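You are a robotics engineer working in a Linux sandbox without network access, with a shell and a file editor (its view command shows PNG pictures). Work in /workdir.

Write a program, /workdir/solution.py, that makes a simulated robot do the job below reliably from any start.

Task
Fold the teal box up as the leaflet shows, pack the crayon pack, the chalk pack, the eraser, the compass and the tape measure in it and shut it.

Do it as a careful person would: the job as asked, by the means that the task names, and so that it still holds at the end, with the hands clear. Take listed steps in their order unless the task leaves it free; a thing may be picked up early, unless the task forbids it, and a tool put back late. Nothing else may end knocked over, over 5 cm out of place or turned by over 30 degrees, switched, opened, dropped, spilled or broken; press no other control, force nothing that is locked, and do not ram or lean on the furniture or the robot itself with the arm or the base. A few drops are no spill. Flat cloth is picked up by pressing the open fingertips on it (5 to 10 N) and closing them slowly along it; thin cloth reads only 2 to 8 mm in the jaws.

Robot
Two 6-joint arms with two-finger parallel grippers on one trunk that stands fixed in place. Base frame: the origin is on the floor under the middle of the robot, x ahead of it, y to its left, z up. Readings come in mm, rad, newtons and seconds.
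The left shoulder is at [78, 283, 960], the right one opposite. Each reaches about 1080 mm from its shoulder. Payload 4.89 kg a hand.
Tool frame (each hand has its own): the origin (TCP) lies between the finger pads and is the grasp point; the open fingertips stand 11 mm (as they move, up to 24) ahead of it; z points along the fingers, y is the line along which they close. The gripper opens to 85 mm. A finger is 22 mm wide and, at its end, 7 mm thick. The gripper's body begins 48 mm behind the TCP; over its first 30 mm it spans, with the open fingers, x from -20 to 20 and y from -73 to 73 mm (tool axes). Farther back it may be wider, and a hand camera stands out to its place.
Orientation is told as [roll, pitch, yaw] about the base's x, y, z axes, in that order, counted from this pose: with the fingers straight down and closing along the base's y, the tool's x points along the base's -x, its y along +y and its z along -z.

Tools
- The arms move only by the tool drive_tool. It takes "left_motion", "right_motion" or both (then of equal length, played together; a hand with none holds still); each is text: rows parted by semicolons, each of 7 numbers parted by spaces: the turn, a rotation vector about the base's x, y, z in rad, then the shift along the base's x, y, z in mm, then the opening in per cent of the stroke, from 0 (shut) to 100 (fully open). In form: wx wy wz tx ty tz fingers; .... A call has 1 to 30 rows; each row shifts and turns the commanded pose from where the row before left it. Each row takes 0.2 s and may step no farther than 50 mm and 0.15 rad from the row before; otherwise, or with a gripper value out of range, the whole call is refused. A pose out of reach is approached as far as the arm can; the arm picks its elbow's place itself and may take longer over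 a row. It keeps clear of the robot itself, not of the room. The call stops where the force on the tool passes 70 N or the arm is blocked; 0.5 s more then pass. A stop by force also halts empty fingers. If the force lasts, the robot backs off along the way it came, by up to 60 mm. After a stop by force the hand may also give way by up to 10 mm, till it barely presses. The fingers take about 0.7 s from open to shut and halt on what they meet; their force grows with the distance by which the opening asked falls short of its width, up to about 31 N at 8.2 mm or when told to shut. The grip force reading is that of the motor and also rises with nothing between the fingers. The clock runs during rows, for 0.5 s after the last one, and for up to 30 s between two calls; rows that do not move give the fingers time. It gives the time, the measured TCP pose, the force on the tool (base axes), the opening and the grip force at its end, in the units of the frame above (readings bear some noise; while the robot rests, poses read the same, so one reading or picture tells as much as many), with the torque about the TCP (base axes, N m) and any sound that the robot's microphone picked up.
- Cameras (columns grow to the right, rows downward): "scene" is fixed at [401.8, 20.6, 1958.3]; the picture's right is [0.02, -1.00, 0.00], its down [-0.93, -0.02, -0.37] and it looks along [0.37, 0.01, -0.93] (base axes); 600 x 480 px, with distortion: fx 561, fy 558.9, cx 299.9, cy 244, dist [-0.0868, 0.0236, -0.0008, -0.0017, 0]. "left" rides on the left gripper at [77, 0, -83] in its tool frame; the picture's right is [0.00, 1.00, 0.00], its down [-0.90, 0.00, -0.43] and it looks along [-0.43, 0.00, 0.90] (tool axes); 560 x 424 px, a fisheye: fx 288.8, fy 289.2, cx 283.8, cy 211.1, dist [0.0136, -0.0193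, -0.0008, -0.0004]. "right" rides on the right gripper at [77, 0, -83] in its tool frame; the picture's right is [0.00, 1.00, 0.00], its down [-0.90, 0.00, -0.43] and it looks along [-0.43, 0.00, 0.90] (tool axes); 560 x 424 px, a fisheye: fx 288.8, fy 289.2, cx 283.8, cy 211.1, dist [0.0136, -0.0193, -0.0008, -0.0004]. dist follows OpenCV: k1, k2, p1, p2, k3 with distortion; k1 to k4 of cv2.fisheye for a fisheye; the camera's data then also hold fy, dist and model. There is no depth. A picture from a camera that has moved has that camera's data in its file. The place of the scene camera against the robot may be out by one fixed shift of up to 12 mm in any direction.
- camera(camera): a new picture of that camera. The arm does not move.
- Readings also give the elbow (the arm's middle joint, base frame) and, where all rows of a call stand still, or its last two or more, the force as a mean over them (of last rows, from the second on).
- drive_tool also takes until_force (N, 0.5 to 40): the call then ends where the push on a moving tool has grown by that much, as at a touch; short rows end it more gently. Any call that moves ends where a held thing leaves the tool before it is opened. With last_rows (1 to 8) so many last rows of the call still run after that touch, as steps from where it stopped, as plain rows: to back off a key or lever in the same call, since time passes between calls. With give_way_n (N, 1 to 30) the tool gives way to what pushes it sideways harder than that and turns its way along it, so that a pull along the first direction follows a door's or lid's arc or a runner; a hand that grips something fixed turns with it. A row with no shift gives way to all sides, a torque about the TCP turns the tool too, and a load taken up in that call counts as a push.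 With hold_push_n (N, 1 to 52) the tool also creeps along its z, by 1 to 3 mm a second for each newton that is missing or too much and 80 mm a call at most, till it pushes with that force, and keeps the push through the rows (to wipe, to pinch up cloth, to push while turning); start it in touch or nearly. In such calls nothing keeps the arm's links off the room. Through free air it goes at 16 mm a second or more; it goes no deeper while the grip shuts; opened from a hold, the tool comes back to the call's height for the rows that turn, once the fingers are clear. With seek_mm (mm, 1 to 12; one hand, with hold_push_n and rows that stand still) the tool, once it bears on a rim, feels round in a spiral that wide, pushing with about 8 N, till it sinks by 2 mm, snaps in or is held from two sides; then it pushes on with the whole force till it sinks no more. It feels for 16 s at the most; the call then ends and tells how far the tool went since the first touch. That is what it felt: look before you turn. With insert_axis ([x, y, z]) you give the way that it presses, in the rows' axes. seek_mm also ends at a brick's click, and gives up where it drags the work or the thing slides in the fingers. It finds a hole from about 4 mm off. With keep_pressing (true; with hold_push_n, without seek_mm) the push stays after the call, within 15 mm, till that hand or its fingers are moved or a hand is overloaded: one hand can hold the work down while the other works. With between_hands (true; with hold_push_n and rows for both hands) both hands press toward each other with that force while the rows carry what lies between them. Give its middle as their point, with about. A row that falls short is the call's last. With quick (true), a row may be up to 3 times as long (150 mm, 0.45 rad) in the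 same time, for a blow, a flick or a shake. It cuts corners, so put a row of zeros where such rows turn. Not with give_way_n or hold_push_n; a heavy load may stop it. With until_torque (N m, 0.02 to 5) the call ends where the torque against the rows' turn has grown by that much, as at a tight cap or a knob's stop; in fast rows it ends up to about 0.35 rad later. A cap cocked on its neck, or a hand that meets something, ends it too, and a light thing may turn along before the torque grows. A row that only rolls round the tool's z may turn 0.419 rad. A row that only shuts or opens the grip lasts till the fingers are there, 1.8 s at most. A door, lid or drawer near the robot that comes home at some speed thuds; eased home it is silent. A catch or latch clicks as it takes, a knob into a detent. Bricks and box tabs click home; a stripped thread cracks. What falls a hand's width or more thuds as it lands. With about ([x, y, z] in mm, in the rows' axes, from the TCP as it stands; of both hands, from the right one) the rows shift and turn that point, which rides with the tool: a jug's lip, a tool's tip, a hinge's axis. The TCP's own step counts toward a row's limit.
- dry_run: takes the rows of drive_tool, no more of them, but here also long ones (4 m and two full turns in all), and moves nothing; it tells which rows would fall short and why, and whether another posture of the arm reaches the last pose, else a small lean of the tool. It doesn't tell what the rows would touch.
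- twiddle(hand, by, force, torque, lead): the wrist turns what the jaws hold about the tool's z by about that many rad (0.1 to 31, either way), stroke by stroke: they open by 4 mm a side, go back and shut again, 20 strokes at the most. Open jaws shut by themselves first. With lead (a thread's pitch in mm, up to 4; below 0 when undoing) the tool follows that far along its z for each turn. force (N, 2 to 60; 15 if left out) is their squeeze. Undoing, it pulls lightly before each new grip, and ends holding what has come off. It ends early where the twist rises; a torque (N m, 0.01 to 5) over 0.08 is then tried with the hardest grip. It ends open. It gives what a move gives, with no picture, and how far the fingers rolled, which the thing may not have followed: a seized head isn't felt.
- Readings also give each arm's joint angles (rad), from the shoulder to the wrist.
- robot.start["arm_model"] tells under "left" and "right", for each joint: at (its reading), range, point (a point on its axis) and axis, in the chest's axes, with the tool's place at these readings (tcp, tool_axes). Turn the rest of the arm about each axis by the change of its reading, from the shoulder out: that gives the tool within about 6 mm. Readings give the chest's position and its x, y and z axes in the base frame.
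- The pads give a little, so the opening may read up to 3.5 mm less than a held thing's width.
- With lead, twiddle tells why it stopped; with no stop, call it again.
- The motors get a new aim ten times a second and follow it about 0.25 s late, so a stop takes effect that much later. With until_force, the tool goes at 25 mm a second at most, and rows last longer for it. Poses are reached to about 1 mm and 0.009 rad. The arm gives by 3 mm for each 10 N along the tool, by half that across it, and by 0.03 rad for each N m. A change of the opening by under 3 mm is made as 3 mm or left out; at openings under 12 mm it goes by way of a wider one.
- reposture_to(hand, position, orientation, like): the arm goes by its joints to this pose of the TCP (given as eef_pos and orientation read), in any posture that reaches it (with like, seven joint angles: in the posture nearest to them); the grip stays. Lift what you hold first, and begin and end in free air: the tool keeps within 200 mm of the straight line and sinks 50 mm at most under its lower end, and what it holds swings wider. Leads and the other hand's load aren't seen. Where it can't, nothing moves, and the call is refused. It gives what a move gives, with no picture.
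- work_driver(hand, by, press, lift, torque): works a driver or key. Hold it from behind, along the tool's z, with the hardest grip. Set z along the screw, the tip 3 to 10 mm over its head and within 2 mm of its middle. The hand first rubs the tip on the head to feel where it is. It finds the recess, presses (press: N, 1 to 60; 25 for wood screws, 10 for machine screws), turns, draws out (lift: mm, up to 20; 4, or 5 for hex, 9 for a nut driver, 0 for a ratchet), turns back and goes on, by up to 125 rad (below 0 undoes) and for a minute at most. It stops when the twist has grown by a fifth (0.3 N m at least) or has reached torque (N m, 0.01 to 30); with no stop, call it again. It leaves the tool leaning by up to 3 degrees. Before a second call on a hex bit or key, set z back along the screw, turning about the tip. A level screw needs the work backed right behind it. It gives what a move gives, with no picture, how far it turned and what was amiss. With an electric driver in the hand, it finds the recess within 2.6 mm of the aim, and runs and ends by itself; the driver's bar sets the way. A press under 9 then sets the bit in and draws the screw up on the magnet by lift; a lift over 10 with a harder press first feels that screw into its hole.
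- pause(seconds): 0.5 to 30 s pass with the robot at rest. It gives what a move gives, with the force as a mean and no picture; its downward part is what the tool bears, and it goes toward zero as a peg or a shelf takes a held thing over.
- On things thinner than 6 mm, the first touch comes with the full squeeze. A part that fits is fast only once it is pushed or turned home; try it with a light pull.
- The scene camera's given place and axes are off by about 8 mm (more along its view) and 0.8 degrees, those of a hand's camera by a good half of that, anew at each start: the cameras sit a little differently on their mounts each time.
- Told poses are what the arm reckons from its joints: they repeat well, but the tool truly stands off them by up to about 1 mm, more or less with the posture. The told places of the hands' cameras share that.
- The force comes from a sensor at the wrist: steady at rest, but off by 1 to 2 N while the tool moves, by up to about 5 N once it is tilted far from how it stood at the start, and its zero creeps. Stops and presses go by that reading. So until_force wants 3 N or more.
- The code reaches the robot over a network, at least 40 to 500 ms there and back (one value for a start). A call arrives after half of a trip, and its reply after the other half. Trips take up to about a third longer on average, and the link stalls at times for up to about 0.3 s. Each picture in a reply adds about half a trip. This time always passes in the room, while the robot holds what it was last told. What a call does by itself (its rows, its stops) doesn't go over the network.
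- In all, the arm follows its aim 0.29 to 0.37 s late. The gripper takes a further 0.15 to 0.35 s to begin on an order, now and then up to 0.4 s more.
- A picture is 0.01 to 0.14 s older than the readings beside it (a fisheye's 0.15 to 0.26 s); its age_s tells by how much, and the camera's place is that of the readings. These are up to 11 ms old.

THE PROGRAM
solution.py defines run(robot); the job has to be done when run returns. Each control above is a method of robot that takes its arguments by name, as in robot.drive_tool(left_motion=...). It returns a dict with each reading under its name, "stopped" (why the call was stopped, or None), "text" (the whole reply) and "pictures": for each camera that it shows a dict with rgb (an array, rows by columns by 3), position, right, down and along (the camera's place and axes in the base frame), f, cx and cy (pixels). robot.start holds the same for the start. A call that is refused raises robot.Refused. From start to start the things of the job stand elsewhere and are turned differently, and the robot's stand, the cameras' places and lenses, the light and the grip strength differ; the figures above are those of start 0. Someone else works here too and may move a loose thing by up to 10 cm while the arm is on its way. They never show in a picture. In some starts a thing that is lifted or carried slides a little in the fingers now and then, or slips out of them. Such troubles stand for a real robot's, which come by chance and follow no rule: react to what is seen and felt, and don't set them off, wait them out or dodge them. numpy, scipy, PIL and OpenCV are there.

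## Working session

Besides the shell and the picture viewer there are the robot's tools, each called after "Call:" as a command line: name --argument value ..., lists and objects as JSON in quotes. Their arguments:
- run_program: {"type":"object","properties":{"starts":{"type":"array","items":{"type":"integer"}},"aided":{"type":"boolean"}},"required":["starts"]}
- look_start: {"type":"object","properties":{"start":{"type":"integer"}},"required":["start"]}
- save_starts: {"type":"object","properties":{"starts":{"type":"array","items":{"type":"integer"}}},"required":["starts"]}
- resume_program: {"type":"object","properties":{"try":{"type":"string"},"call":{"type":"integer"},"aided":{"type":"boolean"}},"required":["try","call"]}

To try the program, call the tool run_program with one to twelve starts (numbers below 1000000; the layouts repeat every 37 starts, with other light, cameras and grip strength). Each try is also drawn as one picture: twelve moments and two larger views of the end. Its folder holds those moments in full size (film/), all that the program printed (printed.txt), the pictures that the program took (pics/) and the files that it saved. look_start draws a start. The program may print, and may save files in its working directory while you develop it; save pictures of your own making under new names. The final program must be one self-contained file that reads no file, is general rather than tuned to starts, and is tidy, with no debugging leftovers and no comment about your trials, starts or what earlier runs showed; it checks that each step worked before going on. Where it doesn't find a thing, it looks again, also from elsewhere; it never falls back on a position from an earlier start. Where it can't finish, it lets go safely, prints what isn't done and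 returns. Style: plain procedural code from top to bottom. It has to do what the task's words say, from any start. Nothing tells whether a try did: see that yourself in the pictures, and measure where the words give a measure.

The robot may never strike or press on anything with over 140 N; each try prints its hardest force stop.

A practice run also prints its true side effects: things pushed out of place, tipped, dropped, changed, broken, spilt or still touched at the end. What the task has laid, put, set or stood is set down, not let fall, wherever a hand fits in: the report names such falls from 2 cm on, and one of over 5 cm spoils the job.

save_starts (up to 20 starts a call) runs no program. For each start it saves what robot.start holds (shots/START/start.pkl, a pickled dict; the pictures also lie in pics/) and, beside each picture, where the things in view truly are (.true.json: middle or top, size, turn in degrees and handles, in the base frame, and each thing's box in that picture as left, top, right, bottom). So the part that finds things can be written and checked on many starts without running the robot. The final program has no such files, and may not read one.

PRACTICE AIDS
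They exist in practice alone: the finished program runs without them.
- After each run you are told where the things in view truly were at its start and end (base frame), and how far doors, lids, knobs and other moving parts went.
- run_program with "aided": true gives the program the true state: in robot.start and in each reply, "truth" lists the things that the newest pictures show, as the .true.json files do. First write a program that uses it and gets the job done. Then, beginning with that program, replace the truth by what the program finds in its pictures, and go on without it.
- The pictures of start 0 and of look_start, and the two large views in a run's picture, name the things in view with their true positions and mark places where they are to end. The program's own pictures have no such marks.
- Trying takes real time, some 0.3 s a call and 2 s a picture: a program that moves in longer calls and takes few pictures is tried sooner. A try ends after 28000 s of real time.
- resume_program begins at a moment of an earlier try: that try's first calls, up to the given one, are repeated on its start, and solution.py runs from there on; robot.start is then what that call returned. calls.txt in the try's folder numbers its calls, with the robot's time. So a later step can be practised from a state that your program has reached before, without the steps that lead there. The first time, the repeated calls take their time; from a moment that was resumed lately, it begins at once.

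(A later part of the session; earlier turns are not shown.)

Call:
run_program --starts '[49,50,51,52,53,54,55,56,57,58]' --aided true

```text
start 49: the program ran to its end; ended at 773 s after 355 calls; force stops 0; side effects: none; picture: runs/067_start49/film.png
truly, at the start (base frame, mm): teal box middle [758.0, -63.0, 741.0], turned -2.0 degrees; crayon pack middle [749.0, 420.0, 749.0], turned 14.0 degrees; teal box inside top [758.0, -61.0, 743.0], turned -2.0 degrees; chalk pack middle [786.0, 318.0, 750.0], turned -123.0 degrees; eraser middle [860.0, -424.0, 748.0], turned 168.0 degrees; compass middle [809.0, -337.0, 748.0], turned -22.0 degrees; tape measure middle [673.0, -312.0, 749.0], turned -57.0 degrees; teal box left lid wing middle [648.0, 140.0, 741.0], turned to 0.0 degrees (shut 90.0, open 0.0); teal box lid flap middle [766.0, 224.0, 741.0], turned to 0.0 degrees (shut 90.0, open 0.0); teal box lid middle [763.0, 133.0, 741.0], turned to 0.0 degrees (shut 90.0, open 0.0); teal box left back ear middle [635.0, 41.0, 741.0], turned to 0.0 degrees (shut 90.0, open 0.0); teal box back wall middle [761.0, 38.0, 741.0], turned to -0.0 degrees (shut 90.0, open 0.0); teal box right lid wing middle [879.0, 133.0, 741.0], turned to 0.0 degrees (shut 90.0, open 0.0); teal box inner wall middle [753.0, -218.0, 741.0], turned to -0.0 degrees (shut 90.0, open 0.0); teal box wall top middle [754.0, -191.0, 741.0], turned to -0.0 degrees (shut 90.0, open 0.0); teal box left front ear middle [629.0, -162.0, 741.0], turned to -0.0 degrees (shut 90.0, open 0.0)
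truly, at the end (base frame, mm): teal box middle [768.0, -91.0, 741.0], turned -1.0 degrees; crayon pack middle [729.0, -45.0, 752.0], turned -1.0 degrees; teal box inside top [768.0, -90.0, 743.0], turned -1.0 degrees; chalk pack middle [739.0, -106.0, 753.0], turned 179.0 degrees; eraser middle [753.0, -140.0, 751.0], turned 176.0 degrees; compass middle [809.0, -48.0, 751.0], turned 6.0 degrees; tape measure middle [820.0, -106.0, 752.0], turned -118.0 degrees
truly, parts that move: teal box left lid wing turns from 90 (shut) to 0 (open) degrees: 0 at the start, 0 to 162.3 on the way, 96.7 at the end; teal box lid flap turns from 90 (shut) to 0 (open) degrees: 0 at the start, 0 to 90.1 on the way, 44.8 at the end; teal box lid turns from 90 (shut) to 0 (open) degrees: 0 at the start, -0.3 to 0.2 on the way, -0 at the end; teal box left back ear turns from 90 (shut) to 0 (open) degrees: 0 at the start, -43.4 to 150 on the way, 85.9 at the end; teal box back wall turns from 90 (shut) to 0 (open) degrees: -0 at the start, -0.5 to 0.3 on the way, 0 at the end; teal box right lid wing turns from 90 (shut) to 0 (open) degrees: 0 at the start, 0 to 160.4 on the way, 95.4 at the end; teal box inner wall turns from 90 (shut) to 0 (open) degrees: -0 at the start, -0 to 139.2 on the way, 86.4 at the end; teal box wall top turns from 90 (shut) to 0 (open) degrees: -0 at the start, -0 to 95 on the way, 92.7 at the end

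start 50: the program ran to its end; ended at 867 s after 410 calls; force stops 0; side effects: none; picture: runs/067_start50/film.png
truly, at the start (base frame, mm): teal box middle [802.0, -86.0, 741.0], turned -15.0 degrees; crayon pack middle [840.0, 432.0, 749.0], turned 133.0 degrees; teal box inside top [802.0, -84.0, 743.0], turned -15.0 degrees; chalk pack middle [702.0, 296.0, 750.0], turned 61.0 degrees; eraser middle [782.0, -374.0, 748.0], turned -37.0 degrees; compass middle [961.0, -472.0, 748.0], turned 77.0 degrees; tape measure middle [923.0, -298.0, 749.0], turned 31.0 degrees; teal box left front ear middle [654.0, -151.0, 741.0], turned to -0.0 degrees (shut 90.0, open 0.0); teal box left back ear middle [708.0, 44.0, 741.0], turned to 0.0 degrees (shut 90.0, open 0.0); teal box left lid wing middle [744.0, 137.0, 741.0], turned to 0.0 degrees (shut 90.0, open 0.0); teal box inner wall middle [761.0, -235.0, 741.0], turned to -0.0 degrees (shut 90.0, open 0.0); teal box left side middle [681.0, -52.0, 741.0], turned to 0.0 degrees (shut 90.0, open 0.0); teal box wall top middle [768.0, -209.0, 741.0], turned to -0.0 degrees (shut 90.0, open 0.0); teal box front wall middle [775.0, -183.0, 741.0], turned to -0.0 degrees (shut 90.0, open 0.0); teal box back wall middle [829.0, 12.0, 741.0], turned to -0.0 degrees (shut 90.0, open 0.0); teal box lid middle [854.0, 104.0, 741.0], turned to 0.0 degrees (shut 90.0, open 0.0)
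truly, at the end (base frame, mm): teal box middle [781.0, -81.0, 741.0], turned -1.0 degrees; crayon pack middle [738.0, -33.0, 752.0], turned 179.0 degrees; teal box inside top [781.0, -79.0, 743.0], turned -1.0 degrees; chalk pack middle [749.0, -92.0, 753.0], turned -1.0 degrees; eraser middle [765.0, -127.0, 751.0], turned -1.0 degrees; compass middle [823.0, -40.0, 751.0], turned -74.0 degrees; tape measure middle [833.0, -96.0, 752.0], turned -30.0 degrees
truly, parts that move: teal box left front ear turns from 90 (shut) to 0 (open) degrees: -0 at the start, -27.9 to 151 on the way, 89.6 at the end; teal box left back ear turns from 90 (shut) to 0 (open) degrees: 0 at the start, -27.9 to 150.1 on the way, 85.7 at the end; teal box left lid wing turns from 90 (shut) to 0 (open) degrees: 0 at the start, 0 to 158.2 on the way, 94.1 at the end; teal box inner wall turns from 90 (shut) to 0 (open) degrees: -0 at the start, -0 to 137.8 on the way, 86.6 at the end; teal box left side turns from 90 (shut) to 0 (open) degrees: 0 at the start, 0 to 146.7 on the way, 89.6 at the end; teal box wall top turns from 90 (shut) to 0 (open) degrees: -0 at the start, -0 to 95 on the way, 92.5 at the end; teal box front wall turns from 90 (shut) to 0 (open) degrees: -0 at the start, -0 to 90.7 on the way, 89.4 at the end; teal box back wall turns from 90 (shut) to 0 (open) degrees: -0 at the start, -0.8 to 0.3 on the way, 0 at the end

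start 51: the program ran to its end; ended at 848 s after 405 calls; force stops 1, the hardest at 70 N; side effects: none; picture: runs/067_start51/film.png
truly, at the start (base frame, mm): teal box middle [767.0, 144.0, 741.0], turned -9.0 degrees; crayon pack middle [866.0, 533.0, 749.0], turned -82.0 degrees; teal box inside top [767.0, 145.0, 743.0], turned -9.0 degrees; chalk pack middle [720.0, 542.0, 750.0], turned 71.0 degrees; eraser middle [723.0, -141.0, 748.0], turned 16.0 degrees; compass middle [912.0, -263.0, 748.0], turned -17.0 degrees; tape measure middle [699.0, -221.0, 749.0], turned -101.0 degrees; teal box left lid wing middle [685.0, 359.0, 741.0], turned to 0.0 degrees (shut 90.0, open 0.0); teal box left back ear middle [659.0, 263.0, 741.0], turned to 0.0 degrees (shut 90.0, open 0.0); teal box left side middle [643.0, 164.0, 741.0], turned to 0.0 degrees (shut 90.0, open 0.0); teal box lid middle [798.0, 338.0, 741.0], turned to 0.0 degrees (shut 90.0, open 0.0); teal box back wall middle [783.0, 243.0, 741.0], turned to -0.0 degrees (shut 90.0, open 0.0); teal box lid flap middle [813.0, 427.0, 741.0], turned to 0.0 degrees (shut 90.0, open 0.0); teal box left front ear middle [627.0, 63.0, 741.0], turned to -0.0 degrees (shut 90.0, open 0.0); teal box inner wall middle [742.0, -9.0, 741.0], turned to -0.0 degrees (shut 90.0, open 0.0); teal box right lid wing middle [912.0, 322.0, 741.0], turned to 0.0 degrees (shut 90.0, open 0.0)
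truly, at the end (base frame, mm): teal box middle [768.0, 109.0, 741.0], turned -2.0 degrees; crayon pack middle [808.0, 155.0, 752.0], turned 177.0 degrees; teal box inside top [768.0, 111.0, 743.0], turned -2.0 degrees; chalk pack middle [801.0, 98.0, 753.0], turned -4.0 degrees; eraser middle [779.0, 61.0, 751.0], turned -2.0 degrees; compass middle [724.0, 153.0, 751.0], turned 12.0 degrees; tape measure middle [714.0, 96.0, 752.0], turned -75.0 degrees; teal box left lid wing middle [678.0, 311.0, 760.0], turned to 96.1 degrees (shut 90.0, open 0.0); teal box left back ear middle [695.0, 187.0, 765.0], turned to 84.7 degrees (shut 90.0, open 0.0); teal box lid flap middle [775.0, 391.0, 755.0], turned to 44.7 degrees (shut 90.0, open 0.0)
truly, parts that move: teal box left lid wing turns from 90 (shut) to 0 (open) degrees: 0 at the start, 0 to 161.4 on the way, 96.1 at the end; teal box left back ear turns from 90 (shut) to 0 (open) degrees: 0 at the start, -39.4 to 148.5 on the way, 84.7 at the end; teal box left side turns from 90 (shut) to 0 (open) degrees: 0 at the start, 0 to 149.3 on the way, 90.4 at the end; teal box lid turns from 90 (shut) to 0 (open) degrees: 0 at the start, -0.3 to 0.2 on the way, -0 at the end; teal box back wall turns from 90 (shut) to 0 (open) degrees: -0 at the start, -1 to 0.3 on the way, 0 at the end; teal box lid flap turns from 90 (shut) to 0 (open) degrees: 0 at the start, 0 to 90.2 on the way, 44.7 at the end; teal box left front ear turns from 90 (shut) to 0 (open) degrees: -0 at the start, -39.4 to 152.5 on the way, 89.6 at the end; teal box inner wall turns from 90 (shut) to 0 (open) degrees: -0 at the start, -0 to 139.7 on the way, 86.4 at the end
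Trouble in folding the sides: stopped in row 5 (right hand): the force on the tool passed its limit at 70 N (the readings are from after the stop); the commanded pose is now the measured one.

start 52: the program ran to its end; ended at 900 s after 406 calls; force stops 0; side effects: none; picture: runs/067_start52/film.png
truly, at the start (base frame, mm): teal box middle [772.0, -36.0, 741.0], turned 18.0 degrees; crayon pack middle [714.0, 339.0, 749.0], turned -24.0 degrees; teal box inside top [772.0, -35.0, 743.0], turned 18.0 degrees; chalk pack middle [857.0, 415.0, 750.0], turned -174.0 degrees; eraser middle [719.0, -295.0, 748.0], turned -93.0 degrees; compass middle [756.0, -404.0, 748.0], turned -100.0 degrees; tape measure middle [860.0, -289.0, 749.0], turned -3.0 degrees; teal box lid flap middle [686.0, 238.0, 741.0], turned to 0.0 degrees (shut 90.0, open 0.0); teal box lid middle [713.0, 151.0, 741.0], turned to 0.0 degrees (shut 90.0, open 0.0); teal box right lid wing middle [822.0, 188.0, 741.0], turned to 0.0 degrees (shut 90.0, open 0.0); teal box left front ear middle [684.0, -172.0, 741.0], turned to -0.0 degrees (shut 90.0, open 0.0); teal box left lid wing middle [602.0, 119.0, 741.0], turned to 0.0 degrees (shut 90.0, open 0.0); teal box back wall middle [742.0, 60.0, 741.0], turned to -0.0 degrees (shut 90.0, open 0.0); teal box right back ear middle [862.0, 97.0, 741.0], turned to 0.0 degrees (shut 90.0, open 0.0); box leaflet middle [1045.0, 309.0, 873.0], turned -89.0 degrees; teal box left side middle [652.0, -74.0, 741.0], turned to 0.0 degrees (shut 90.0, open 0.0)
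truly, at the end (base frame, mm): teal box middle [780.0, -62.0, 741.0], turned 0.0 degrees; crayon pack middle [740.0, -15.0, 752.0], turned 0.0 degrees; teal box inside top [780.0, -60.0, 743.0], turned 0.0 degrees; chalk pack middle [743.0, -72.0, 753.0], turned -178.0 degrees; eraser middle [766.0, -110.0, 751.0], turned 0.0 degrees; compass middle [821.0, -20.0, 751.0], turned 90.0 degrees; tape measure middle [835.0, -75.0, 752.0], turned -59.0 degrees
truly, parts that move: teal box lid flap turns from 90 (shut) to 0 (open) degrees: 0 at the start, 0 to 89.3 on the way, 44.2 at the end; teal box lid turns from 90 (shut) to 0 (open) degrees: 0 at the start, -0.3 to 0.2 on the way, -0.1 at the end; teal box right lid wing turns from 90 (shut) to 0 (open) degrees: 0 at the start, 0 to 161 on the way, 95.8 at the end; teal box left front ear turns from 90 (shut) to 0 (open) degrees: -0 at the start, -41.8 to 151.9 on the way, 89.6 at the end; teal box left lid wing turns from 90 (shut) to 0 (open) degrees: 0 at the start, 0 to 160.8 on the way, 95.7 at the end; teal box back wall turns from 90 (shut) to 0 (open) degrees: -0 at the start, -0.8 to 0.4 on the way, 0 at the end; teal box right back ear turns from 90 (shut) to 0 (open) degrees: 0 at the start, -36.9 to 147.6 on the way, 84.1 at the end; teal box left side turns from 90 (shut) to 0 (open) degrees: 0 at the start, 0 to 149.9 on the way, 90.6 at the end

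start 53: the program ran to its end; ended at 826 s after 400 calls; force stops 0; side effects: none; picture: runs/067_start53/film.png
truly, at the start (base frame, mm): teal box middle [803.0, -35.0, 741.0], turned 0.0 degrees; crayon pack middle [672.0, 319.0, 749.0], turned -142.0 degrees; teal box inside top [803.0, -33.0, 743.0], turned 0.0 degrees; chalk pack middle [846.0, 365.0, 750.0], turned 144.0 degrees; eraser middle [908.0, -332.0, 748.0], turned 81.0 degrees; compass middle [836.0, -458.0, 748.0], turned 109.0 degrees; tape measure middle [744.0, -441.0, 749.0], turned -62.0 degrees; teal box left lid wing middle [688.0, 165.0, 741.0], turned to 0.0 degrees (shut 90.0, open 0.0); teal box lid flap middle [804.0, 253.0, 741.0], turned to 0.0 degrees (shut 90.0, open 0.0); teal box lid middle [804.0, 162.0, 741.0], turned to 0.0 degrees (shut 90.0, open 0.0); teal box left back ear middle [678.0, 66.0, 741.0], turned to 0.0 degrees (shut 90.0, open 0.0); teal box left front ear middle [677.0, -137.0, 741.0], turned to -0.0 degrees (shut 90.0, open 0.0); teal box back wall middle [803.0, 66.0, 741.0], turned to -0.0 degrees (shut 90.0, open 0.0); teal box left side middle [677.0, -34.0, 741.0], turned to 0.0 degrees (shut 90.0, open 0.0); teal box right lid wing middle [919.0, 164.0, 741.0], turned to 0.0 degrees (shut 90.0, open 0.0); teal box inner wall middle [803.0, -190.0, 741.0], turned to 0.0 degrees (shut 90.0, open 0.0)
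truly, at the end (base frame, mm): teal box middle [780.0, -37.0, 741.0], turned 0.0 degrees; crayon pack middle [742.0, 7.0, 752.0], turned 180.0 degrees; teal box inside top [780.0, -36.0, 743.0], turned 0.0 degrees; chalk pack middle [746.0, -50.0, 753.0], turned -180.0 degrees; eraser middle [761.0, -89.0, 751.0], turned 180.0 degrees; compass middle [819.0, 2.0, 751.0], turned 150.0 degrees; tape measure middle [832.0, -47.0, 752.0], turned -107.0 degrees
truly, parts that move: teal box left lid wing turns from 90 (shut) to 0 (open) degrees: 0 at the start, 0 to 159.1 on the way, 94.6 at the end; teal box lid flap turns from 90 (shut) to 0 (open) degrees: 0 at the start, 0 to 94.9 on the way, 47.2 at the end; teal box lid turns from 90 (shut) to 0 (open) degrees: 0 at the start, -0.3 to 0.2 on the way, -0 at the end; teal box left back ear turns from 90 (shut) to 0 (open) degrees: 0 at the start, -33 to 150.2 on the way, 86.8 at the end; teal box left front ear turns from 90 (shut) to 0 (open) degrees: -0 at the start, -33.1 to 152.5 on the way, 89.6 at the end; teal box back wall turns from 90 (shut) to 0 (open) degrees: -0 at the start, -0.2 to 0.4 on the way, 0 at the end; teal box left side turns from 90 (shut) to 0 (open) degrees: 0 at the start, 0 to 147.9 on the way, 90.2 at the end; teal box right lid wing turns from 90 (shut) to 0 (open) degrees: 0 at the start, 0 to 165.9 on the way, 98.7 at the end

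start 54: the program ran to its end; ended at 993 s after 404 calls; force stops 0; side effects: none; picture: runs/067_start54/film.png
truly, at the start (base frame, mm): teal box middle [825.0, -159.0, 741.0], turned 18.0 degrees; crayon pack middle [790.0, 380.0, 749.0], turned -155.0 degrees; teal box inside top [824.0, -158.0, 743.0], turned 18.0 degrees; chalk pack middle [837.0, 260.0, 750.0], turned -77.0 degrees; eraser middle [700.0, -374.0, 748.0], turned 106.0 degrees; compass middle [921.0, -453.0, 748.0], turned 88.0 degrees; tape measure middle [954.0, -344.0, 749.0], turned 161.0 degrees; teal box left lid wing middle [653.0, -6.0, 741.0], turned to 0.0 degrees (shut 90.0, open 0.0); teal box lid flap middle [735.0, 114.0, 741.0], turned to 0.0 degrees (shut 90.0, open 0.0); teal box lid middle [763.0, 27.0, 741.0], turned to 0.0 degrees (shut 90.0, open 0.0); teal box left front ear middle [737.0, -296.0, 741.0], turned to -0.0 degrees (shut 90.0, open 0.0); teal box left back ear middle [674.0, -103.0, 741.0], turned to 0.0 degrees (shut 90.0, open 0.0); teal box left side middle [705.0, -198.0, 741.0], turned to 0.0 degrees (shut 90.0, open 0.0); teal box back wall middle [793.0, -64.0, 741.0], turned to -0.0 degrees (shut 90.0, open 0.0); teal box right lid wing middle [872.0, 66.0, 741.0], turned to 0.0 degrees (shut 90.0, open 0.0); teal box front wall middle [856.0, -255.0, 741.0], turned to -0.0 degrees (shut 90.0, open 0.0)
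truly, at the end (base frame, mm): teal box middle [781.0, -123.0, 741.0], turned 1.0 degrees; crayon pack middle [743.0, -77.0, 752.0], turned -180.0 degrees; teal box inside top [781.0, -121.0, 743.0], turned 1.0 degrees; chalk pack middle [748.0, -136.0, 753.0], turned 1.0 degrees; eraser middle [767.0, -171.0, 751.0], turned 179.0 degrees; compass middle [823.0, -81.0, 751.0], turned 119.0 degrees; tape measure middle [826.0, -134.0, 752.0], turned 99.0 degrees
truly, parts that move: teal box left lid wing turns from 90 (shut) to 0 (open) degrees: 0 at the start, 0 to 160.5 on the way, 95.7 at the end; teal box lid flap turns from 90 (shut) to 0 (open) degrees: 0 at the start, 0 to 91.3 on the way, 46.5 at the end; teal box lid turns from 90 (shut) to 0 (open) degrees: 0 at the start, -0.3 to 0.2 on the way, -0 at the end; teal box left front ear turns from 90 (shut) to 0 (open) degrees: -0 at the start, -46.3 to 150.6 on the way, 89.6 at the end; teal box left back ear turns from 90 (shut) to 0 (open) degrees: 0 at the start, -46.3 to 150 on the way, 86.1 at the end; teal box left side turns from 90 (shut) to 0 (open) degrees: 0 at the start, 0 to 151.1 on the way, 90.6 at the end; teal box back wall turns from 90 (shut) to 0 (open) degrees: -0 at the start, -0.6 to 0.3 on the way, 0 at the end; teal box right lid wing turns from 90 (shut) to 0 (open) degrees: 0 at the start, 0 to 160.3 on the way, 95.4 at the end

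start 55: the program ran to its end; ended at 939 s after 436 calls; force stops 0; side effects: kit tape was dropped, not set down; tape measure was let fall 6 cm into its place; picture: runs/067_start55/film.png
truly, at the start (base frame, mm): teal box middle [818.0, -98.0, 741.0], turned 3.0 degrees; crayon pack middle [749.0, 352.0, 749.0], turned -160.0 degrees; teal box inside top [818.0, -97.0, 743.0], turned 3.0 degrees; chalk pack middle [950.0, 231.0, 750.0], turned 88.0 degrees; eraser middle [731.0, -335.0, 748.0], turned -176.0 degrees; compass middle [897.0, -340.0, 748.0], turned 23.0 degrees; tape measure middle [926.0, -414.0, 749.0], turned 178.0 degrees; teal box left lid wing middle [693.0, 95.0, 741.0], turned to 0.0 degrees (shut 90.0, open 0.0); teal box left front ear middle [698.0, -207.0, 741.0], turned to -0.0 degrees (shut 90.0, open 0.0); teal box lid flap middle [803.0, 188.0, 741.0], turned to 0.0 degrees (shut 90.0, open 0.0); teal box left back ear middle [688.0, -5.0, 741.0], turned to 0.0 degrees (shut 90.0, open 0.0); teal box left side middle [693.0, -105.0, 741.0], turned to 0.0 degrees (shut 90.0, open 0.0); teal box inner wall middle [827.0, -253.0, 741.0], turned to -0.0 degrees (shut 90.0, open 0.0); teal box wall top middle [825.0, -226.0, 741.0], turned to -0.0 degrees (shut 90.0, open 0.0); teal box lid middle [808.0, 98.0, 741.0], turned to 0.0 degrees (shut 90.0, open 0.0); teal box front wall middle [824.0, -199.0, 741.0], turned to -0.0 degrees (shut 90.0, open 0.0)
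truly, at the end (base frame, mm): teal box middle [779.0, -80.0, 741.0], turned 0.0 degrees; crayon pack middle [739.0, -37.0, 752.0], turned -175.0 degrees; teal box inside top [779.0, -78.0, 743.0], turned 0.0 degrees; chalk pack middle [750.0, -93.0, 753.0], turned 176.0 degrees; eraser middle [771.0, -128.0, 751.0], turned 179.0 degrees; compass middle [820.0, -39.0, 751.0], turned 111.0 degrees; tape measure middle [831.0, -91.0, 752.0], turned -150.0 degrees
truly, parts that move: teal box left lid wing turns from 90 (shut) to 0 (open) degrees: 0 at the start, 0 to 160.8 on the way, 95.7 at the end; teal box left front ear turns from 90 (shut) to 0 (open) degrees: -0 at the start, -45.9 to 150.3 on the way, 89.6 at the end; teal box lid flap turns from 90 (shut) to 0 (open) degrees: 0 at the start, 0 to 89.4 on the way, 44.3 at the end; teal box left back ear turns from 90 (shut) to 0 (open) degrees: 0 at the start, -45.9 to 150.5 on the way, 85.7 at the end; teal box left side turns from 90 (shut) to 0 (open) degrees: 0 at the start, 0 to 150.9 on the way, 89.7 at the end; teal box inner wall turns from 90 (shut) to 0 (open) degrees: -0 at the start, -0 to 139.5 on the way, 86.4 at the end; teal box wall top turns from 90 (shut) to 0 (open) degrees: -0 at the start, -0 to 95 on the way, 92.7 at the end; teal box lid turns from 90 (shut) to 0 (open) degrees: 0 at the start, -0.3 to 0.2 on the way, -0 at the end

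start 56: the program ran to its end; ended at 890 s after 423 calls; force stops 0; side effects: none; picture: runs/067_start56/film.png
truly, at the start (base frame, mm): teal box middle [792.0, -95.0, 741.0], turned 18.0 degrees; crayon pack middle [849.0, 432.0, 749.0], turned 157.0 degrees; teal box inside top [792.0, -94.0, 743.0], turned 18.0 degrees; chalk pack middle [867.0, 256.0, 750.0], turned -157.0 degrees; eraser middle [956.0, -346.0, 748.0], turned -99.0 degrees; compass middle [864.0, -359.0, 748.0], turned -5.0 degrees; tape measure middle [721.0, -409.0, 749.0], turned 173.0 degrees; teal box left front ear middle [705.0, -232.0, 741.0], turned to -0.0 degrees (shut 90.0, open 0.0); teal box left lid wing middle [620.0, 57.0, 741.0], turned to 0.0 degrees (shut 90.0, open 0.0); teal box lid flap middle [702.0, 177.0, 741.0], turned to 0.0 degrees (shut 90.0, open 0.0); teal box left side middle [673.0, -135.0, 741.0], turned to 0.0 degrees (shut 90.0, open 0.0); teal box lid middle [730.0, 91.0, 741.0], turned to -0.0 degrees (shut 90.0, open 0.0); teal box inner wall middle [841.0, -243.0, 741.0], turned to -0.0 degrees (shut 90.0, open 0.0); teal box wall top middle [832.0, -217.0, 741.0], turned to -0.0 degrees (shut 90.0, open 0.0); teal box left back ear middle [641.0, -40.0, 741.0], turned to 0.0 degrees (shut 90.0, open 0.0); teal box front wall middle [824.0, -191.0, 741.0], turned to -0.0 degrees (shut 90.0, open 0.0)
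truly, at the end (base frame, mm): teal box middle [781.0, -109.0, 741.0], turned 0.0 degrees; crayon pack middle [742.0, -61.0, 752.0], turned 180.0 degrees; teal box inside top [781.0, -107.0, 743.0], turned 0.0 degrees; chalk pack middle [750.0, -123.0, 753.0], turned 177.0 degrees; eraser middle [762.0, -156.0, 751.0], turned 0.0 degrees; compass middle [823.0, -67.0, 751.0], turned 28.0 degrees; tape measure middle [832.0, -119.0, 752.0], turned 127.0 degrees
truly, parts that move: teal box left front ear turns from 90 (shut) to 0 (open) degrees: -0 at the start, -42.3 to 151.1 on the way, 89.6 at the end; teal box left lid wing turns from 90 (shut) to 0 (open) degrees: 0 at the start, 0 to 159 on the way, 94.6 at the end; teal box lid flap turns from 90 (shut) to 0 (open) degrees: 0 at the start, 0 to 88.7 on the way, 44 at the end; teal box left side turns from 90 (shut) to 0 (open) degrees: 0 at the start, 0 to 150 on the way, 89.7 at the end; teal box lid turns from 90 (shut) to 0 (open) degrees: -0 at the start, -0.3 to 0.2 on the way, -0 at the end; teal box inner wall turns from 90 (shut) to 0 (open) degrees: -0 at the start, -0 to 138.3 on the way, 86.3 at the end; teal box wall top turns from 90 (shut) to 0 (open) degrees: -0 at the start, -0 to 95 on the way, 92.9 at the end; teal box left back ear turns from 90 (shut) to 0 (open) degrees: 0 at the start, -42.2 to 148.6 on the way, 84.7 at the end

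start 57: the program ran to its end; ended at 965 s after 431 calls; force stops 0; side effects: none; picture: runs/067_start57/film.png
truly, at the start (base frame, mm): teal box middle [773.0, 2.0, 741.0], turned 6.0 degrees; crayon pack middle [793.0, 480.0, 749.0], turned -132.0 degrees; teal box inside top [773.0, 4.0, 743.0], turned 6.0 degrees; chalk pack middle [739.0, 342.0, 750.0], turned 17.0 degrees; eraser middle [844.0, -263.0, 748.0], turned 102.0 degrees; compass middle [914.0, -237.0, 748.0], turned -104.0 degrees; tape measure middle [891.0, -418.0, 749.0], turned 46.0 degrees; teal box lid flap middle [742.0, 288.0, 741.0], turned to 0.0 degrees (shut 90.0, open 0.0); teal box lid middle [752.0, 198.0, 741.0], turned to 0.0 degrees (shut 90.0, open 0.0); teal box left lid wing middle [637.0, 188.0, 741.0], turned to 0.0 degrees (shut 90.0, open 0.0); teal box right lid wing middle [866.0, 213.0, 741.0], turned to 0.0 degrees (shut 90.0, open 0.0); teal box back wall middle [762.0, 103.0, 741.0], turned to -0.0 degrees (shut 90.0, open 0.0); teal box left front ear middle [659.0, -113.0, 741.0], turned to -0.0 degrees (shut 90.0, open 0.0); teal box left back ear middle [637.0, 89.0, 741.0], turned to 0.0 degrees (shut 90.0, open 0.0); teal box inner wall middle [789.0, -152.0, 741.0], turned to -0.0 degrees (shut 90.0, open 0.0); box leaflet middle [1043.0, 321.0, 873.0], turned -86.0 degrees
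truly, at the end (base frame, mm): teal box middle [781.0, -31.0, 741.0], turned -1.0 degrees; crayon pack middle [740.0, 11.0, 752.0], turned 175.0 degrees; teal box inside top [781.0, -30.0, 743.0], turned -1.0 degrees; chalk pack middle [748.0, -42.0, 761.0], turned -1.0 degrees; eraser middle [766.0, -77.0, 751.0], turned 179.0 degrees; compass middle [825.0, 10.0, 751.0], turned -91.0 degrees; tape measure middle [835.0, -45.0, 752.0], turned -25.0 degrees
truly, parts that move: teal box lid flap turns from 90 (shut) to 0 (open) degrees: 0 at the start, 0 to 88.9 on the way, 44.3 at the end; teal box lid turns from 90 (shut) to 0 (open) degrees: 0 at the start, -0.3 to 0.2 on the way, 0 at the end; teal box left lid wing turns from 90 (shut) to 0 (open) degrees: 0 at the start, 0 to 159.4 on the way, 94.9 at the end; teal box right lid wing turns from 90 (shut) to 0 (open) degrees: 0 at the start, 0 to 161.9 on the way, 96.2 at the end; teal box back wall turns from 90 (shut) to 0 (open) degrees: -0 at the start, -0.9 to 0.6 on the way, 0 at the end; teal box left front ear turns from 90 (shut) to 0 (open) degrees: -0 at the start, -44.1 to 151.7 on the way, 89.6 at the end; teal box left back ear turns from 90 (shut) to 0 (open) degrees: 0 at the start, -44.1 to 149.7 on the way, 86 at the end; teal box inner wall turns from 90 (shut) to 0 (open) degrees: -0 at the start, -0 to 137.4 on the way, 86.6 at the end

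start 58: the program ran to its end; ended at 1462 s after 692 calls; force stops 0; side effects: kit chalk was dropped, not set down; chalk pack was let fall 7 cm into its place; picture: runs/067_start58/film.png
truly, at the start (base frame, mm): teal box middle [806.0, -56.0, 741.0], turned 18.0 degrees; crayon pack middle [922.0, 355.0, 749.0], turned -7.0 degrees; teal box inside top [805.0, -54.0, 743.0], turned 18.0 degrees; chalk pack middle [778.0, 424.0, 750.0], turned -9.0 degrees; eraser middle [948.0, -343.0, 748.0], turned -88.0 degrees; compass middle [864.0, -296.0, 748.0], turned 100.0 degrees; tape measure middle [763.0, -441.0, 749.0], turned 132.0 degrees; teal box left lid wing middle [634.0, 98.0, 741.0], turned to 0.0 degrees (shut 90.0, open 0.0); teal box lid flap middle [717.0, 217.0, 741.0], turned to 0.0 degrees (shut 90.0, open 0.0); teal box lid middle [745.0, 131.0, 741.0], turned to -0.0 degrees (shut 90.0, open 0.0); teal box left back ear middle [655.0, 1.0, 741.0], turned to 0.0 degrees (shut 90.0, open 0.0); teal box back wall middle [774.0, 40.0, 741.0], turned to -0.0 degrees (shut 90.0, open 0.0); teal box left front ear middle [718.0, -192.0, 741.0], turned to -0.0 degrees (shut 90.0, open 0.0); teal box right lid wing middle [853.0, 169.0, 741.0], turned to 0.0 degrees (shut 90.0, open 0.0); teal box left side middle [686.0, -95.0, 741.0], turned to 0.0 degrees (shut 90.0, open 0.0); teal box right back ear middle [894.0, 78.0, 741.0], turned to 0.0 degrees (shut 90.0, open 0.0)
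truly, at the end (base frame, mm): teal box middle [782.0, -32.0, 741.0], turned 0.0 degrees; crayon pack middle [749.0, 11.0, 752.0], turned -1.0 degrees; teal box inside top [782.0, -31.0, 743.0], turned 0.0 degrees; chalk pack middle [755.0, 65.0, 753.0], turned -5.0 degrees; eraser middle [948.0, -343.0, 748.0], turned -88.0 degrees; compass middle [864.0, -296.0, 748.0], turned 100.0 degrees; tape measure middle [763.0, -441.0, 749.0], turned 132.0 degrees
truly, parts that move: teal box left lid wing turns from 90 (shut) to 0 (open) degrees: 0 at the start, 0 to 160.1 on the way, 95.3 at the end; teal box lid flap turns from 90 (shut) to 0 (open) degrees: 0 at the start, 0 to 88.5 on the way, 43.9 at the end; teal box lid turns from 90 (shut) to 0 (open) degrees: -0 at the start, -0.3 to 0.2 on the way, -0 at the end; teal box left back ear turns from 90 (shut) to 0 (open) degrees: 0 at the start, -39.6 to 149.8 on the way, 85.9 at the end; teal box back wall turns from 90 (shut) to 0 (open) degrees: -0 at the start, -0.7 to 0.4 on the way, 0 at the end; teal box left front ear turns from 90 (shut) to 0 (open) degrees: -0 at the start, -39.7 to 150.9 on the way, 89.6 at the end; teal box right lid wing turns from 90 (shut) to 0 (open) degrees: 0 at the start, 0 to 162.1 on the way, 96.4 at the end; teal box left side turns from 90 (shut) to 0 (open) degrees: 0 at the start, 0 to 149.4 on the way, 89.6 at the end
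Trouble in packing: the chalk pack could not be put in the box.
Trouble in packing: the chalk pack could not be put in the box.
Trouble in packing: the chalk pack could not be put in the box.
Not done packing
```

```bash
cd /workdir; grep -n -B12 -A4 '!!' runs/067_start51/log.txt | cut -c1-200 | head -40; echo; sed -n '/STAGE 5/,$p' runs/067_start58/log.txt | grep -E "^(WAY|PUT|CHECK|DROP|OFFSET|ROOM|MEAS|PRINT|FIND)" | cut -c1-230 | head -40; grep -c ROOM runs/067_*/log.txt
```

```text
41- m47 92s bend:836 l[168.2  25.9 110.3] F[ 0.5 -2.   0.4] o0.0 Fs=22 d(0.7,1.1,-0.1) 
42- m48 93s feel_down:520 l[168.7  26.   50.2] F[ 0.6 -2.1 -0.1] o0.0 Fs=22 d(0.7,1.1,-0.1) 
43- m49 95s feel_down:521 l[168.9  25.4  25. ] F[-0.  -1.4 -0.3] o0.0 Fs=22 d(0.7,1.1,-0.1) 
44- m50 100s bend:836 l[78.9 25.6 49.9] F[10.5 -2.3 12.9] o0.0 Fs=144 Ffe=-17 Fbe=-17 d(0.7,1.1,-0.1) 
45- m52 113s bend:838 l[155.6  26.1 110.3] F[-0.1 -1.6 -0.6] o0.0 Fs=90 Ffe=-24 Fbe=-24 d(0.7,2.1,-0.1) 
46- m53 116s fold:858 l[-16.7 124.8 238.9] F[ 0.2 -1.2  0.3] o0.0 Fs=90 Ffe=-24 d(0.7,2.1,-0.1) 
47-LOOK 54 116s fold:858 (753,110,0.2) d(0.1,1.7,-0.2) Fs=89 Ffe=-24 Fbe=-24
48- m55 120s pry:812 l[-166.9   25.8  109.6] F[-0.1 -1.9 -0.2] o0.0 Fs=90 Ffe=-24 d(0.1,1.7,-0.2) 
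49- m56 122s feel_down:520 l[-166.7   26.    49.3] F[-0.2 -1.7  0.5] o0.0 Fs=90 Ffe=-24 d(0.1,1.7,-0.2) 
50- m57 123s feel_down:521 l[-166.    25.8   29.1] F[ 0.5 -1.6 -0.3] o0.0 Fs=90 Ffe=-24 d(1.1,1.7,-0.2) 
51- m58 124s pry:812 l[-166.    25.8   29.1] F[ 0.1 -1.6 -0.1] o0.0 Fs=90 Ffe=-24 d(1.1,1.7,-0.2) 
52- m59 126s pry:814 l[-166.7   26.7   23.3] F[-1.3 -1.2  3.3] o0.0 Fs=90 Ffe=-24 d(1.1,1.7,-0.2) 
53:  !! pry:816  stopped in row 5 (right hand): the force on the tool passed its limit at 70 N (the readings are from after the stop)
54- m60 128s pry:816 l[-156.6   26.6   23.4] F[-0.8 -2.2  3.2] o0.0 Fs=90 Ffe=-24 d(4.1,0.7,-0.2)  stopped in row 5 (right hand): the force on the tool passed its limit at 70 N (the readings are from 
55-PRINT Trouble in folding the sides: stopped in row 5 (right hand): the force on the tool passed its limit at 70 N (the readings are from after the stop); the commanded pose is now the measured one.
56-WITHDRAW ['File "solution.py", line 816, in pry', 'File "solution.py", line 466, in go', 'File "solution.py", line 1576, in move', 'File "solution.py", line 456, in move']
57- m62 131s withdraw:1481 l[-157.9   42.5   59.6] F[-0.4 -0.8 -0.8] o0.0 Fs=90 Ffe=-24 d(4.1,0.7,-0.2) 

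CHECK
FIND 271 594s r140 crayon pack crayon(141,386,0 y173 t0 l0) s0.89 err(0.9,0.2,0.0,0) T0 | crayon(136,373,0 y173 t0 l1) s0.31 err(6.0,12.6,-14.0,0) T0 |
MEAS 275 crayon(142,386,0 y173 t0 l0) err(0.1,-0.4,0.0,-0) T0 [(58, 58), (58, 58)]
WAY ('left', array([0. , 0.2, 0. , 2. ]), 'e19.0 tw-2')
OFFSET crayon pack [ 4.3 -1.9]
PUT crayon(-35,43,3 y-1 t0 l0) e18.7 True o 52.0
CHECK crayon(-35,42,3 y-1 t0 l0)err(0.1,0.0,0.0,1) T0
FIND 287 629s r140 chalk pack chalk (-3,454,0 y171 t0 l0) s0.89 err(0.1,-0.5,0.0,-0) T0 | chalk (-7,454,0 y158 t0 l1) s0.37 err(3.5,-0.4,-8.0,13) T0 |
MEAS 291 chalk (-2,454,0 y171 t0 l0) err(-1.0,-0.3,0.0,0) T0 [(52, 52), (52, 52)]
WAY ('left', array([0, 0, 0, 2]), 'e18.9 tw-10')
DROP chalk pack vd 93 h 95
CHECK crayon(-35,42,3 y-0 t0 l0)err(-0.2,-0.2,0.0,0) T0
FIND 303 661s r140 chalk pack chalk (-27,95,0 y175 t0 l0) s0.83 err(0.5,-0.2,3.0,0) T0 | chalk (-30,94,0 y162 t0 l1) s0.42 err(3.5,1.0,-5.0,13) T0 |
MEAS 307 chalk (-26,96,3 y175 t0 l0) err(-0.6,-0.4,0.0,0) T0 [(48, 48), (52, 52)]
WAY ('left', array([0, 0, 0, 7]), 'e10.9 tw22')
CHECK crayon(-35,42,3 y-0 t0 l0)err(-0.2,-0.2,0.0,0) T0
FIND 317 690s r140 chalk pack chalk (-28,95,0 y174 t0 l0) s0.83 err(0.4,0.0,3.0,1) T0 | chalk (-31,96,0 y162 t0 l1) s0.40 err(3.4,-0.7,-5.0,13) T0 |
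MEAS 321 chalk (-27,95,3 y175 t0 l0) err(-0.5,-0.3,0.0,0) T0 [(48, 48), (52, 52)]
WAY ('left', array([0, 0, 0, 7]), 'e10.8 tw22')
CHECK crayon(-34,42,3 y-0 t0 l0)err(-0.1,0.1,0.0,0) T0
FIND 331 718s r140 chalk pack chalk (-27,96,0 y174 t0 l0) s0.83 err(0.3,-0.0,3.0,1) T0 | chalk (-30,96,0 y162 t0 l1) s0.40 err(3.5,-0.5,-5.0,13) T0 |
MEAS 335 chalk (-26,96,3 y175 t0 l0) err(-0.6,-0.3,0.0,0) T0 [(48, 48), (50, 52)]
WAY ('left', array([0, 0, 0, 7]), 'e11.2 tw22')
CHECK crayon(-34,42,3 y-1 t0 l0)err(-0.2,0.0,0.0,1) T0
FIND 345 747s r140 chalk pack chalk (-27,95,0 y175 t0 l0) s0.83 err(0.4,0.1,3.0,0) T0 | chalk (-29,102,0 y175 t0 l1) s0.40 err(1.7,-6.6,-5.0,0) T0 |
MEAS 349 chalk (-26,95,3 y175 t0 l0) err(-0.6,-0.3,0.0,0) T0 [(48, 48), (52, 52)]
WAY ('left', array([0, 0, 0, 7]), 'e11.0 tw22')
CHECK crayon(-34,42,3 y-0 t0 l0)err(-0.4,0.1,0.0,0) T0
FIND 359 776s r140 chalk pack chalk (-27,95,0 y174 t0 l0) s0.83 err(0.4,-0.1,3.0,1) T0 | chalk (-30,95,0 y164 t0 l1) s0.39 err(3.0,0.2,-5.0,11) T0 |
MEAS 363 chalk (-26,96,3 y175 t0 l0) err(-0.6,-0.3,0.0,0) T0 [(48, 48), (50, 52)]
WAY ('left', array([0, 0, 0, 7]), 'e11.1 tw22')
CHECK crayon(-35,42,3 y-0 t0 l0)err(-0.5,0.2,0.0,0) T0
FIND 373 805s r140 chalk pack chalk (-28,95,0 y174 t0 l0) s0.83 err(0.3,-0.1,3.0,1) T0 | chalk (-31,95,0 y162 t0 l1) s0.41 err(3.5,0.8,-5.0,13) T0 |
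MEAS 377 chalk (-27,96,3 y175 t0 l0) err(-0.7,-0.3,0.0,0) T0 [(46, 48), (52, 52)]
WAY ('left', array([0, 0, 0, 7]), 'e11.1 tw22')
CHECK crayon(-34,42,3 y-0 t0 l0)err(-0.5,0.2,0.0,-1) T0
FIND 387 834s r140 chalk pack chalk (-27,95,0 y174 t0 l0) s0.83 err(-0.2,0.2,3.0,1) T0 | chalk (-30,95,0 y162 t0 l1) s0.39 err(3.4,-0.2,-5.0,13) T0 |
MEAS 391 chalk (-26,96,3 y175 t0 l0) err(-0.7,-0.3,0.0,0) T0 [(48, 48), (52, 52)]
WAY ('left', array([0, 0, 0, 7]), 'e11.2 tw22')
CHECK crayon(-34,42,3 y-0 t0 l0)err(-0.6,0.2,0.0,-1) T0
runs/067_start49/log.txt:0
runs/067_start50/log.txt:0
runs/067_start51/log.txt:0
runs/067_start52/log.txt:0
runs/067_start53/log.txt:0
runs/067_start54/log.txt:2
runs/067_start55/log.txt:2
runs/067_start56/log.txt:0
runs/067_start57/log.txt:0
runs/067_start58/log.txt:0
```

```bash
cd /workdir; grep -n -A9 '^MEAS 307' runs/067_start58/log.txt | cut -c1-220; sed -n 24,34p runs/067_start51/log.txt | cut -c1-200;  sed -n 57,85p runs/067_start51/log.txt | cut -c1-200; for s in 54 55; do sed -n '/STAGE 5/,$p' runs/067_start$s/log.txt | grep -E "^(WAY|PUT|DROP|OFFSET|ROOM|MEAS|PRINT)" | cut -c1-130 | tail -22; done
```

```text
300:MEAS 307 chalk (-26,96,3 y175 t0 l0) err(-0.6,-0.4,0.0,0) T0 [(48, 48), (52, 52)]
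301-WAY ('left', array([0, 0, 0, 7]), 'e10.9 tw22')
302- m308 671s travel:513 l[-26.5  96.  110.4] F[-0.2 -0.3  0. ] o41.6 Fs=90 Ns=90 Fbe=85 Nbe=86 Fw=96 Nw=95 top=93 d(0.5,0.3,0.3) 
303- m309 673s pick:1219 l[-26.7  95.4  87.8] F[-0.3 -0.5 -0.3] o41.6 Fs=90 Ns=90 Fbe=85 Nbe=86 Fw=96 Nw=95 top=93 d(0.5,0.3,0.3) 
304- m310 676s pick:1221 l[-26.5  95.4  37.6] F[-0.1 -0.2  1.5] o41.6 Fs=90 Ns=90 Fbe=85 Nbe=86 Fw=96 Nw=95 in=86 d(0.5,0.3,0.3) stopped in row 2 (left hand): UF
305- m311 677s pick:1226 l[-26.1  95.7 107.4] F[-0.4  0.1 -0.4] o41.6 Fs=90 Ns=90 Fbe=85 Nbe=86 Fw=96 Nw=95 top=93 d(0.5,0.3,0.3) 
306- m312 681s park:567 l[-381.9  448.   259.4] F[ 0.  -0.2 -0.4] o0.0 Nw=95 d(0.5,0.3,0.3) 
307- m314 687s check_box:1255 l[-16.8   4.9 238.6] F[-0.6  0.3 -0.1] o0.0 Fs=90 Ns=90 Fbe=85 Nbe=86 Nw=95 fw=89 top=93 in=86 d(0.5,0.3,0.3) 
308-LOOK 315 687s check_box:1255 (780,-29,-0.2) d(0.3,0.1,0.2) Fs=88 Ns=91 Ffe=90 Nfe=90 Fbe=85 Nbe=86 Fw=95 Nw=97 flap=42 fw=89 top=92 in=88
309-CHECK crayon(-35,42,3 y-0 t0 l0)err(-0.2,-0.2,0.0,0) T0
 m30 64s hold:545 r[ -9.5 -27.5 110.3] F[ 1.3 -0.4  0.1] o0.0  d(-0.1,1.4,0.1) 
 m31 65s feel_down:520 r[ -9.6 -26.9  49.6] F[ 1.8 -0.4  0.6] o0.0  d(-0.1,1.4,0.1) 
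 m32 67s feel_down:521 r[ -9.7 -26.7  29.9] F[1.4 0.2 0.2] o0.0  d(-0.1,1.4,0.1) 
 m33 68s hold:545 r[ -9.8 -26.8  30. ] F[1.4 0.3 0.6] o0.0  d(-0.1,1.4,0.1) 
 m34 70s press:535 r[ -9.6 -27.3  23.5] F[-11.2  -4.8  44. ] o0.0  d(0.9,1.4,0.1) 
 m35 73s pin:786 l[-17.3 125.  239.2] F[ 0.3 -1.  -0.1] o0.0  d(0.9,1.4,0.1) 
LOOK 36 73s pin:786 (752,110,-0.1) d(0.6,1.2,0.1)
 m37 76s pry:812 l[166.5  25.5 110.4] F[-0.1 -1.4 -0.4] o0.0  d(0.6,1.2,0.1) 
 m38 77s feel_down:520 l[166.9  25.1  50.8] F[ 0.5 -1.8 -0.1] o0.0  d(0.6,1.2,0.1) 
 m39 78s feel_down:521 l[167.1  25.3  29.7] F[-0.4 -1.1  0.6] o0.0  d(0.6,1.2,0.1) 
 m40 79s pry:812 l[167.2  25.4  29.9] F[-0.5 -1.5  0.6] o0.0  d(0.6,1.2,0.1) 
 m62 131s withdraw:1481 l[-157.9   42.5   59.6] F[-0.4 -0.8 -0.8] o0.0 Fs=90 Ffe=-24 d(4.1,0.7,-0.2) 
 m63 135s park:567 l[-352.5  311.   260.2] F[-0.9  0.1  0.8] o0.0 Fs=90 Ffe=-24 d(4.1,0.7,-0.2) 
 m64 136s let_go:551 r[ -7.  -27.8  66.9] F[ 1.9 -0.4 -0.5] o0.0 Fs=90 Ffe=-24 Fbe=-24 d(4.1,0.7,-0.2) 
 m65 137s let_go:553 r[ -7.  -28.2 131. ] F[ 2.1 -0.3  0.3] o0.0 Fs=90 Ffe=-24 Fbe=-24 d(4.1,0.7,-0.2) 
 m66 139s withdraw:1481 r[ -7.8 -48.8 164.5] F[ 1.6 -0.   0.2] o0.0 Fs=90 Ffe=-24 Fbe=-24 d(4.1,0.7,-0.2) 
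 m67 143s park:567 r[-355.5 -528.8  259.8] F[0.5 0.5 0.2] o0.0  d(4.1,0.7,-0.2) 
 m69 150s regroup:1493 r[-17.3 -25.1 239.3] F[1.2 0.8 0.1] o0.0 Fs=90 Ffe=-24 Fbe=-24 d(4.1,0.7,-0.2) 
LOOK 70 150s regroup:1493 (756,110,-0.4) d(0.6,0.9,0.4) Fs=89 Ns=2/0 Ffe=-25 Fbe=-24
 m71 157s park:567 r[-353.9 -532.5  259.1] F[ 1.   0.2 -0.7] o0.0  d(0.6,0.9,0.4) 
 m72 161s hold:545 r[-11.  -27.8 109.4] F[ 2.   0.  -0.1] o0.0 Fs=90 Ffe=-24 Fbe=-24 d(0.6,0.9,0.4) 
 m73 163s feel_down:520 r[-11.1 -28.   49.2] F[ 1.7 -0.1 -0.3] o0.0 Fs=90 Ffe=-24 d(0.6,0.9,0.4) 
 m74 164s feel_down:521 r[-10.9 -28.   28.8] F[1.9 0.  0.2] o0.0 Fs=90 Ffe=-24 d(0.6,0.9,0.4) 
 m75 165s hold:545 r[-10.9 -28.   28.9] F[1.8 0.1 0.1] o0.0 Fs=90 Ffe=-24 d(0.6,0.9,0.4) 
 m76 167s press:535 r[-11.  -28.2  23.6] F[-10.1  -5.1  43.4] o0.0 Fs=90 Ffe=-24 d(0.6,0.9,0.4) 
 m77 171s pin:786 l[-17.8 125.5 238.9] F[-0.5 -0.7  0.4] o0.0 Fs=90 Ffe=-24 d(0.6,1.9,0.4) 
LOOK 78 171s pin:786 (757,110,-0.3) d(-0.0,1.8,0.3) Fs=89 Ns=1 Ffe=-24 Fbe=-24
 m79 173s pry:812 l[-166.    25.1  110.7] F[ 0.  -0.9  0.1] o0.0 Fs=90 Ffe=-24 d(-0.0,1.8,0.3) 
 m80 175s feel_down:520 l[-165.9   25.1   50.4] F[ 0.3 -1.4 -0.2] o0.0 Fs=90 Ffe=-24 d(-0.0,1.8,0.3) 
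 m81 176s feel_down:521 l[-166.2   25.4   30.5] F[ 0.1 -1.4  0.4] o0.0 Fs=90 Ffe=-24 d(-0.0,1.8,0.3) 
 m82 177s pry:812 l[-166.2   25.4   30.6] F[ 0.  -1.3  0.2] o0.0 Fs=90 Ffe=-24 d(1.0,1.8,0.3) 
 m83 179s pry:814 l[-165.6   25.1   23.4] F[-0.1 -1.7  0.6] o0.0 Fs=90 Ffe=-24 d(1.0,1.8,0.3) 
 m84 181s pry:816 l[-157.1   25.6   23.2] F[-16.6   0.    5.8] o0.0 Fs=90 Ffe=-24 d(3.0,1.8,0.3) 
 m85 182s pry:821 l[-155.6   25.7   23.2] F[-22.    2.3   8.8] o0.0 Fs=90 Ffe=-24 d(4.0,1.8,0.3) 
 m86 184s pry:823 l[-137.1   25.7   59.8] F[-19.8   2.1  16.6] o0.0 Fs=90 Ns=50 Ffe=-24 d(6.0,1.9,-0.7) 
 m87 185s pry:824 l[-167.9   25.4   55. ] F[ 0.2 -1.9 -0.2] o0.0 Fs=90 Ns=21 Ffe=-24 d(6.0,1.9,-0.7) 
 m88 188s fold:852 l[-16.5 123.9 239.1] F[ 0.2 -0.6 -0.1] o0.0 Fs=90 Ns=21 Ffe=-24 d(6.0,1.9,-0.7) 
LOOK 89 188s fold:852 (763,110,-0.6) d(0.5,1.8,-0.4) Fs=89 Ns=21 Ffe=-24 Fbe=-24
 m90 190s bend:836 l[-168.   25.  110.] F[ 0.3 -1.6  0. ] o0.0 Fs=90 Ns=21 Ffe=-24 d(0.5,1.8,-0.4) 
 m91 192s feel_down:520 l[-167.9   24.9   50.4] F[ 0.5 -1.6  0.6] o0.0 Fs=90 Ns=21 Ffe=-24 d(0.5,1.8,-0.4) 
WAY ('right', array([90. , -0.3, 18. ,  2. ]), 'e18.9 tw13')
ROOM for eraser(-84,-251,0 y107 t0 l0)
WAY ('right', array([90. , -0.3, 18. ,  2. ]), 'e18.9 tw13')
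WAY ('right', array([90. , -0.3, 18. ,  2. ]), 'e18.9 tw13')
WAY ('right', array([90,  0, 12,  2]), 'e18.9 tw12')
MEAS 325 chalk (-39,-16,3 y-3 t0 l0) err(-0.6,0.2,0.0,0) T0 [(52, 52), (52, 52)]
WAY ('right', array([0, 0, 0, 7]), 'e18.7 tw-26')
PUT chalk (16,-295,0 y0 t0 l0) e19.0 True o 42.2
ROOM True
MEAS 341 eraser(-84,-250,0 y106 t0 l0) err(0.3,-0.1,-0.5,-0) T0 [(37, 37), (40, 40)]
WAY ('right', array([90,  0, 12,  2]), 'e18.9 tw12')
PUT eraser(-14,-46,3 y1 t0 l0) e18.2 True o 62.3
MEAS 357 compas(137,-332,0 y0 t0 l1) err(-0.3,-0.4,-0.5,0) T0 [(48, 48), (46, 48)]
WAY ('right', array([0, 0, 0, 2]), 'e19.0 tw2')
PUT compas(42,41,3 y31 t0 l1) e15.7 True o 54.3
MEAS 373 tape m(173,-224,0 y0 t0 l0) err(-2.3,1.0,-0.5,0) T0 [(48, 48), (48, 48)]
WAY ('right', array([  0,   0, -24,   2]), 'e18.9 tw-5')
OFFSET tape measure [-6.5 -0.8]
PUT tape m(45,-14,3 y-62 t0 l0) e-10.3 True o 56.6
MEAS 391 chalk (17,-296,0 y0 t0 l0) err(0.2,0.0,0.0,-0) T0 [(52, 52), (52, 52)]
WAY ('right', array([  0. ,  -0.2, -30. ,  11. ]), 'e19.0 tw-0')
PUT chalk (-33,-13,3 y1 t0 l0) e14.1 True o 42.2
WAY ('right', array([90,  0,  0,  2]), 'e18.0 tw87')
OFFSET eraser [3.  3.1]
PUT eraser(-13,-45,3 y-4 t0 l0) e-10.2 False o 53.5
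PUT eraser(-37,-270,0 y0 t0 l0) e18.1 True o 62.4
MEAS 344 eraser(-37,-270,0 y1 t0 l0) err(-0.9,1.3,-0.5,-1) T0 [(37, 37), (37, 37)]
WAY ('right', array([90,  0,  0,  2]), 'e18.1 tw85')
PUT eraser(-8,-50,3 y-0 t0 l0) e10.6 True o 62.4
MEAS 360 compas(120,-261,0 y0 t0 l0) err(-0.6,1.9,-0.5,0) T0 [(23, 24), (24, 24)]
WAY ('right', array([ 0,  0, -6,  2]), 'e18.9 tw-5')
DROP compass vd -3 h 95
MEAS 375 compas(58,-27,3 y0 t0 l0) err(-0.8,1.4,-0.5,0) T0 [(19, 24), (24, 24)]
WAY ('right', array([  0,   0, -24,   7]), 'e16.0 tw-52')
PUT compas(42,41,3 y30 t0 l0) e17.3 True o 54.1
MEAS 391 tape m(152,-335,0 y0 t0 l0) err(-3.0,1.8,-0.5,0) T0 [(48, 48), (48, 48)]
WAY ('right', array([  0,   0, -12,   2]), 'e19.0 tw-0')
DROP tape measure vd -37 h 95
MEAS 406 tape m(67,-13,3 y0 t0 l0) err(-2.3,-0.6,-0.5,0) T180 [(40, 41), (29, 32)]
WAY ('left', array([  0,   0, -18,   7]), 'e19.0 tw3')
PUT tape m(54,-13,3 y-46 t0 l0) e13.5 False o 10.9
MEAS 421 tape m(59,-7,3 y0 t0 l0) err(-2.3,-0.3,-0.5,0) T180 [(48, 48), (42, 48)]
WAY ('left', array([  0,   0, -18,  11]), 'e18.9 tw-12')
PUT tape m(52,-13,3 y-45 t0 l0) e13.6 True o 59.7
```

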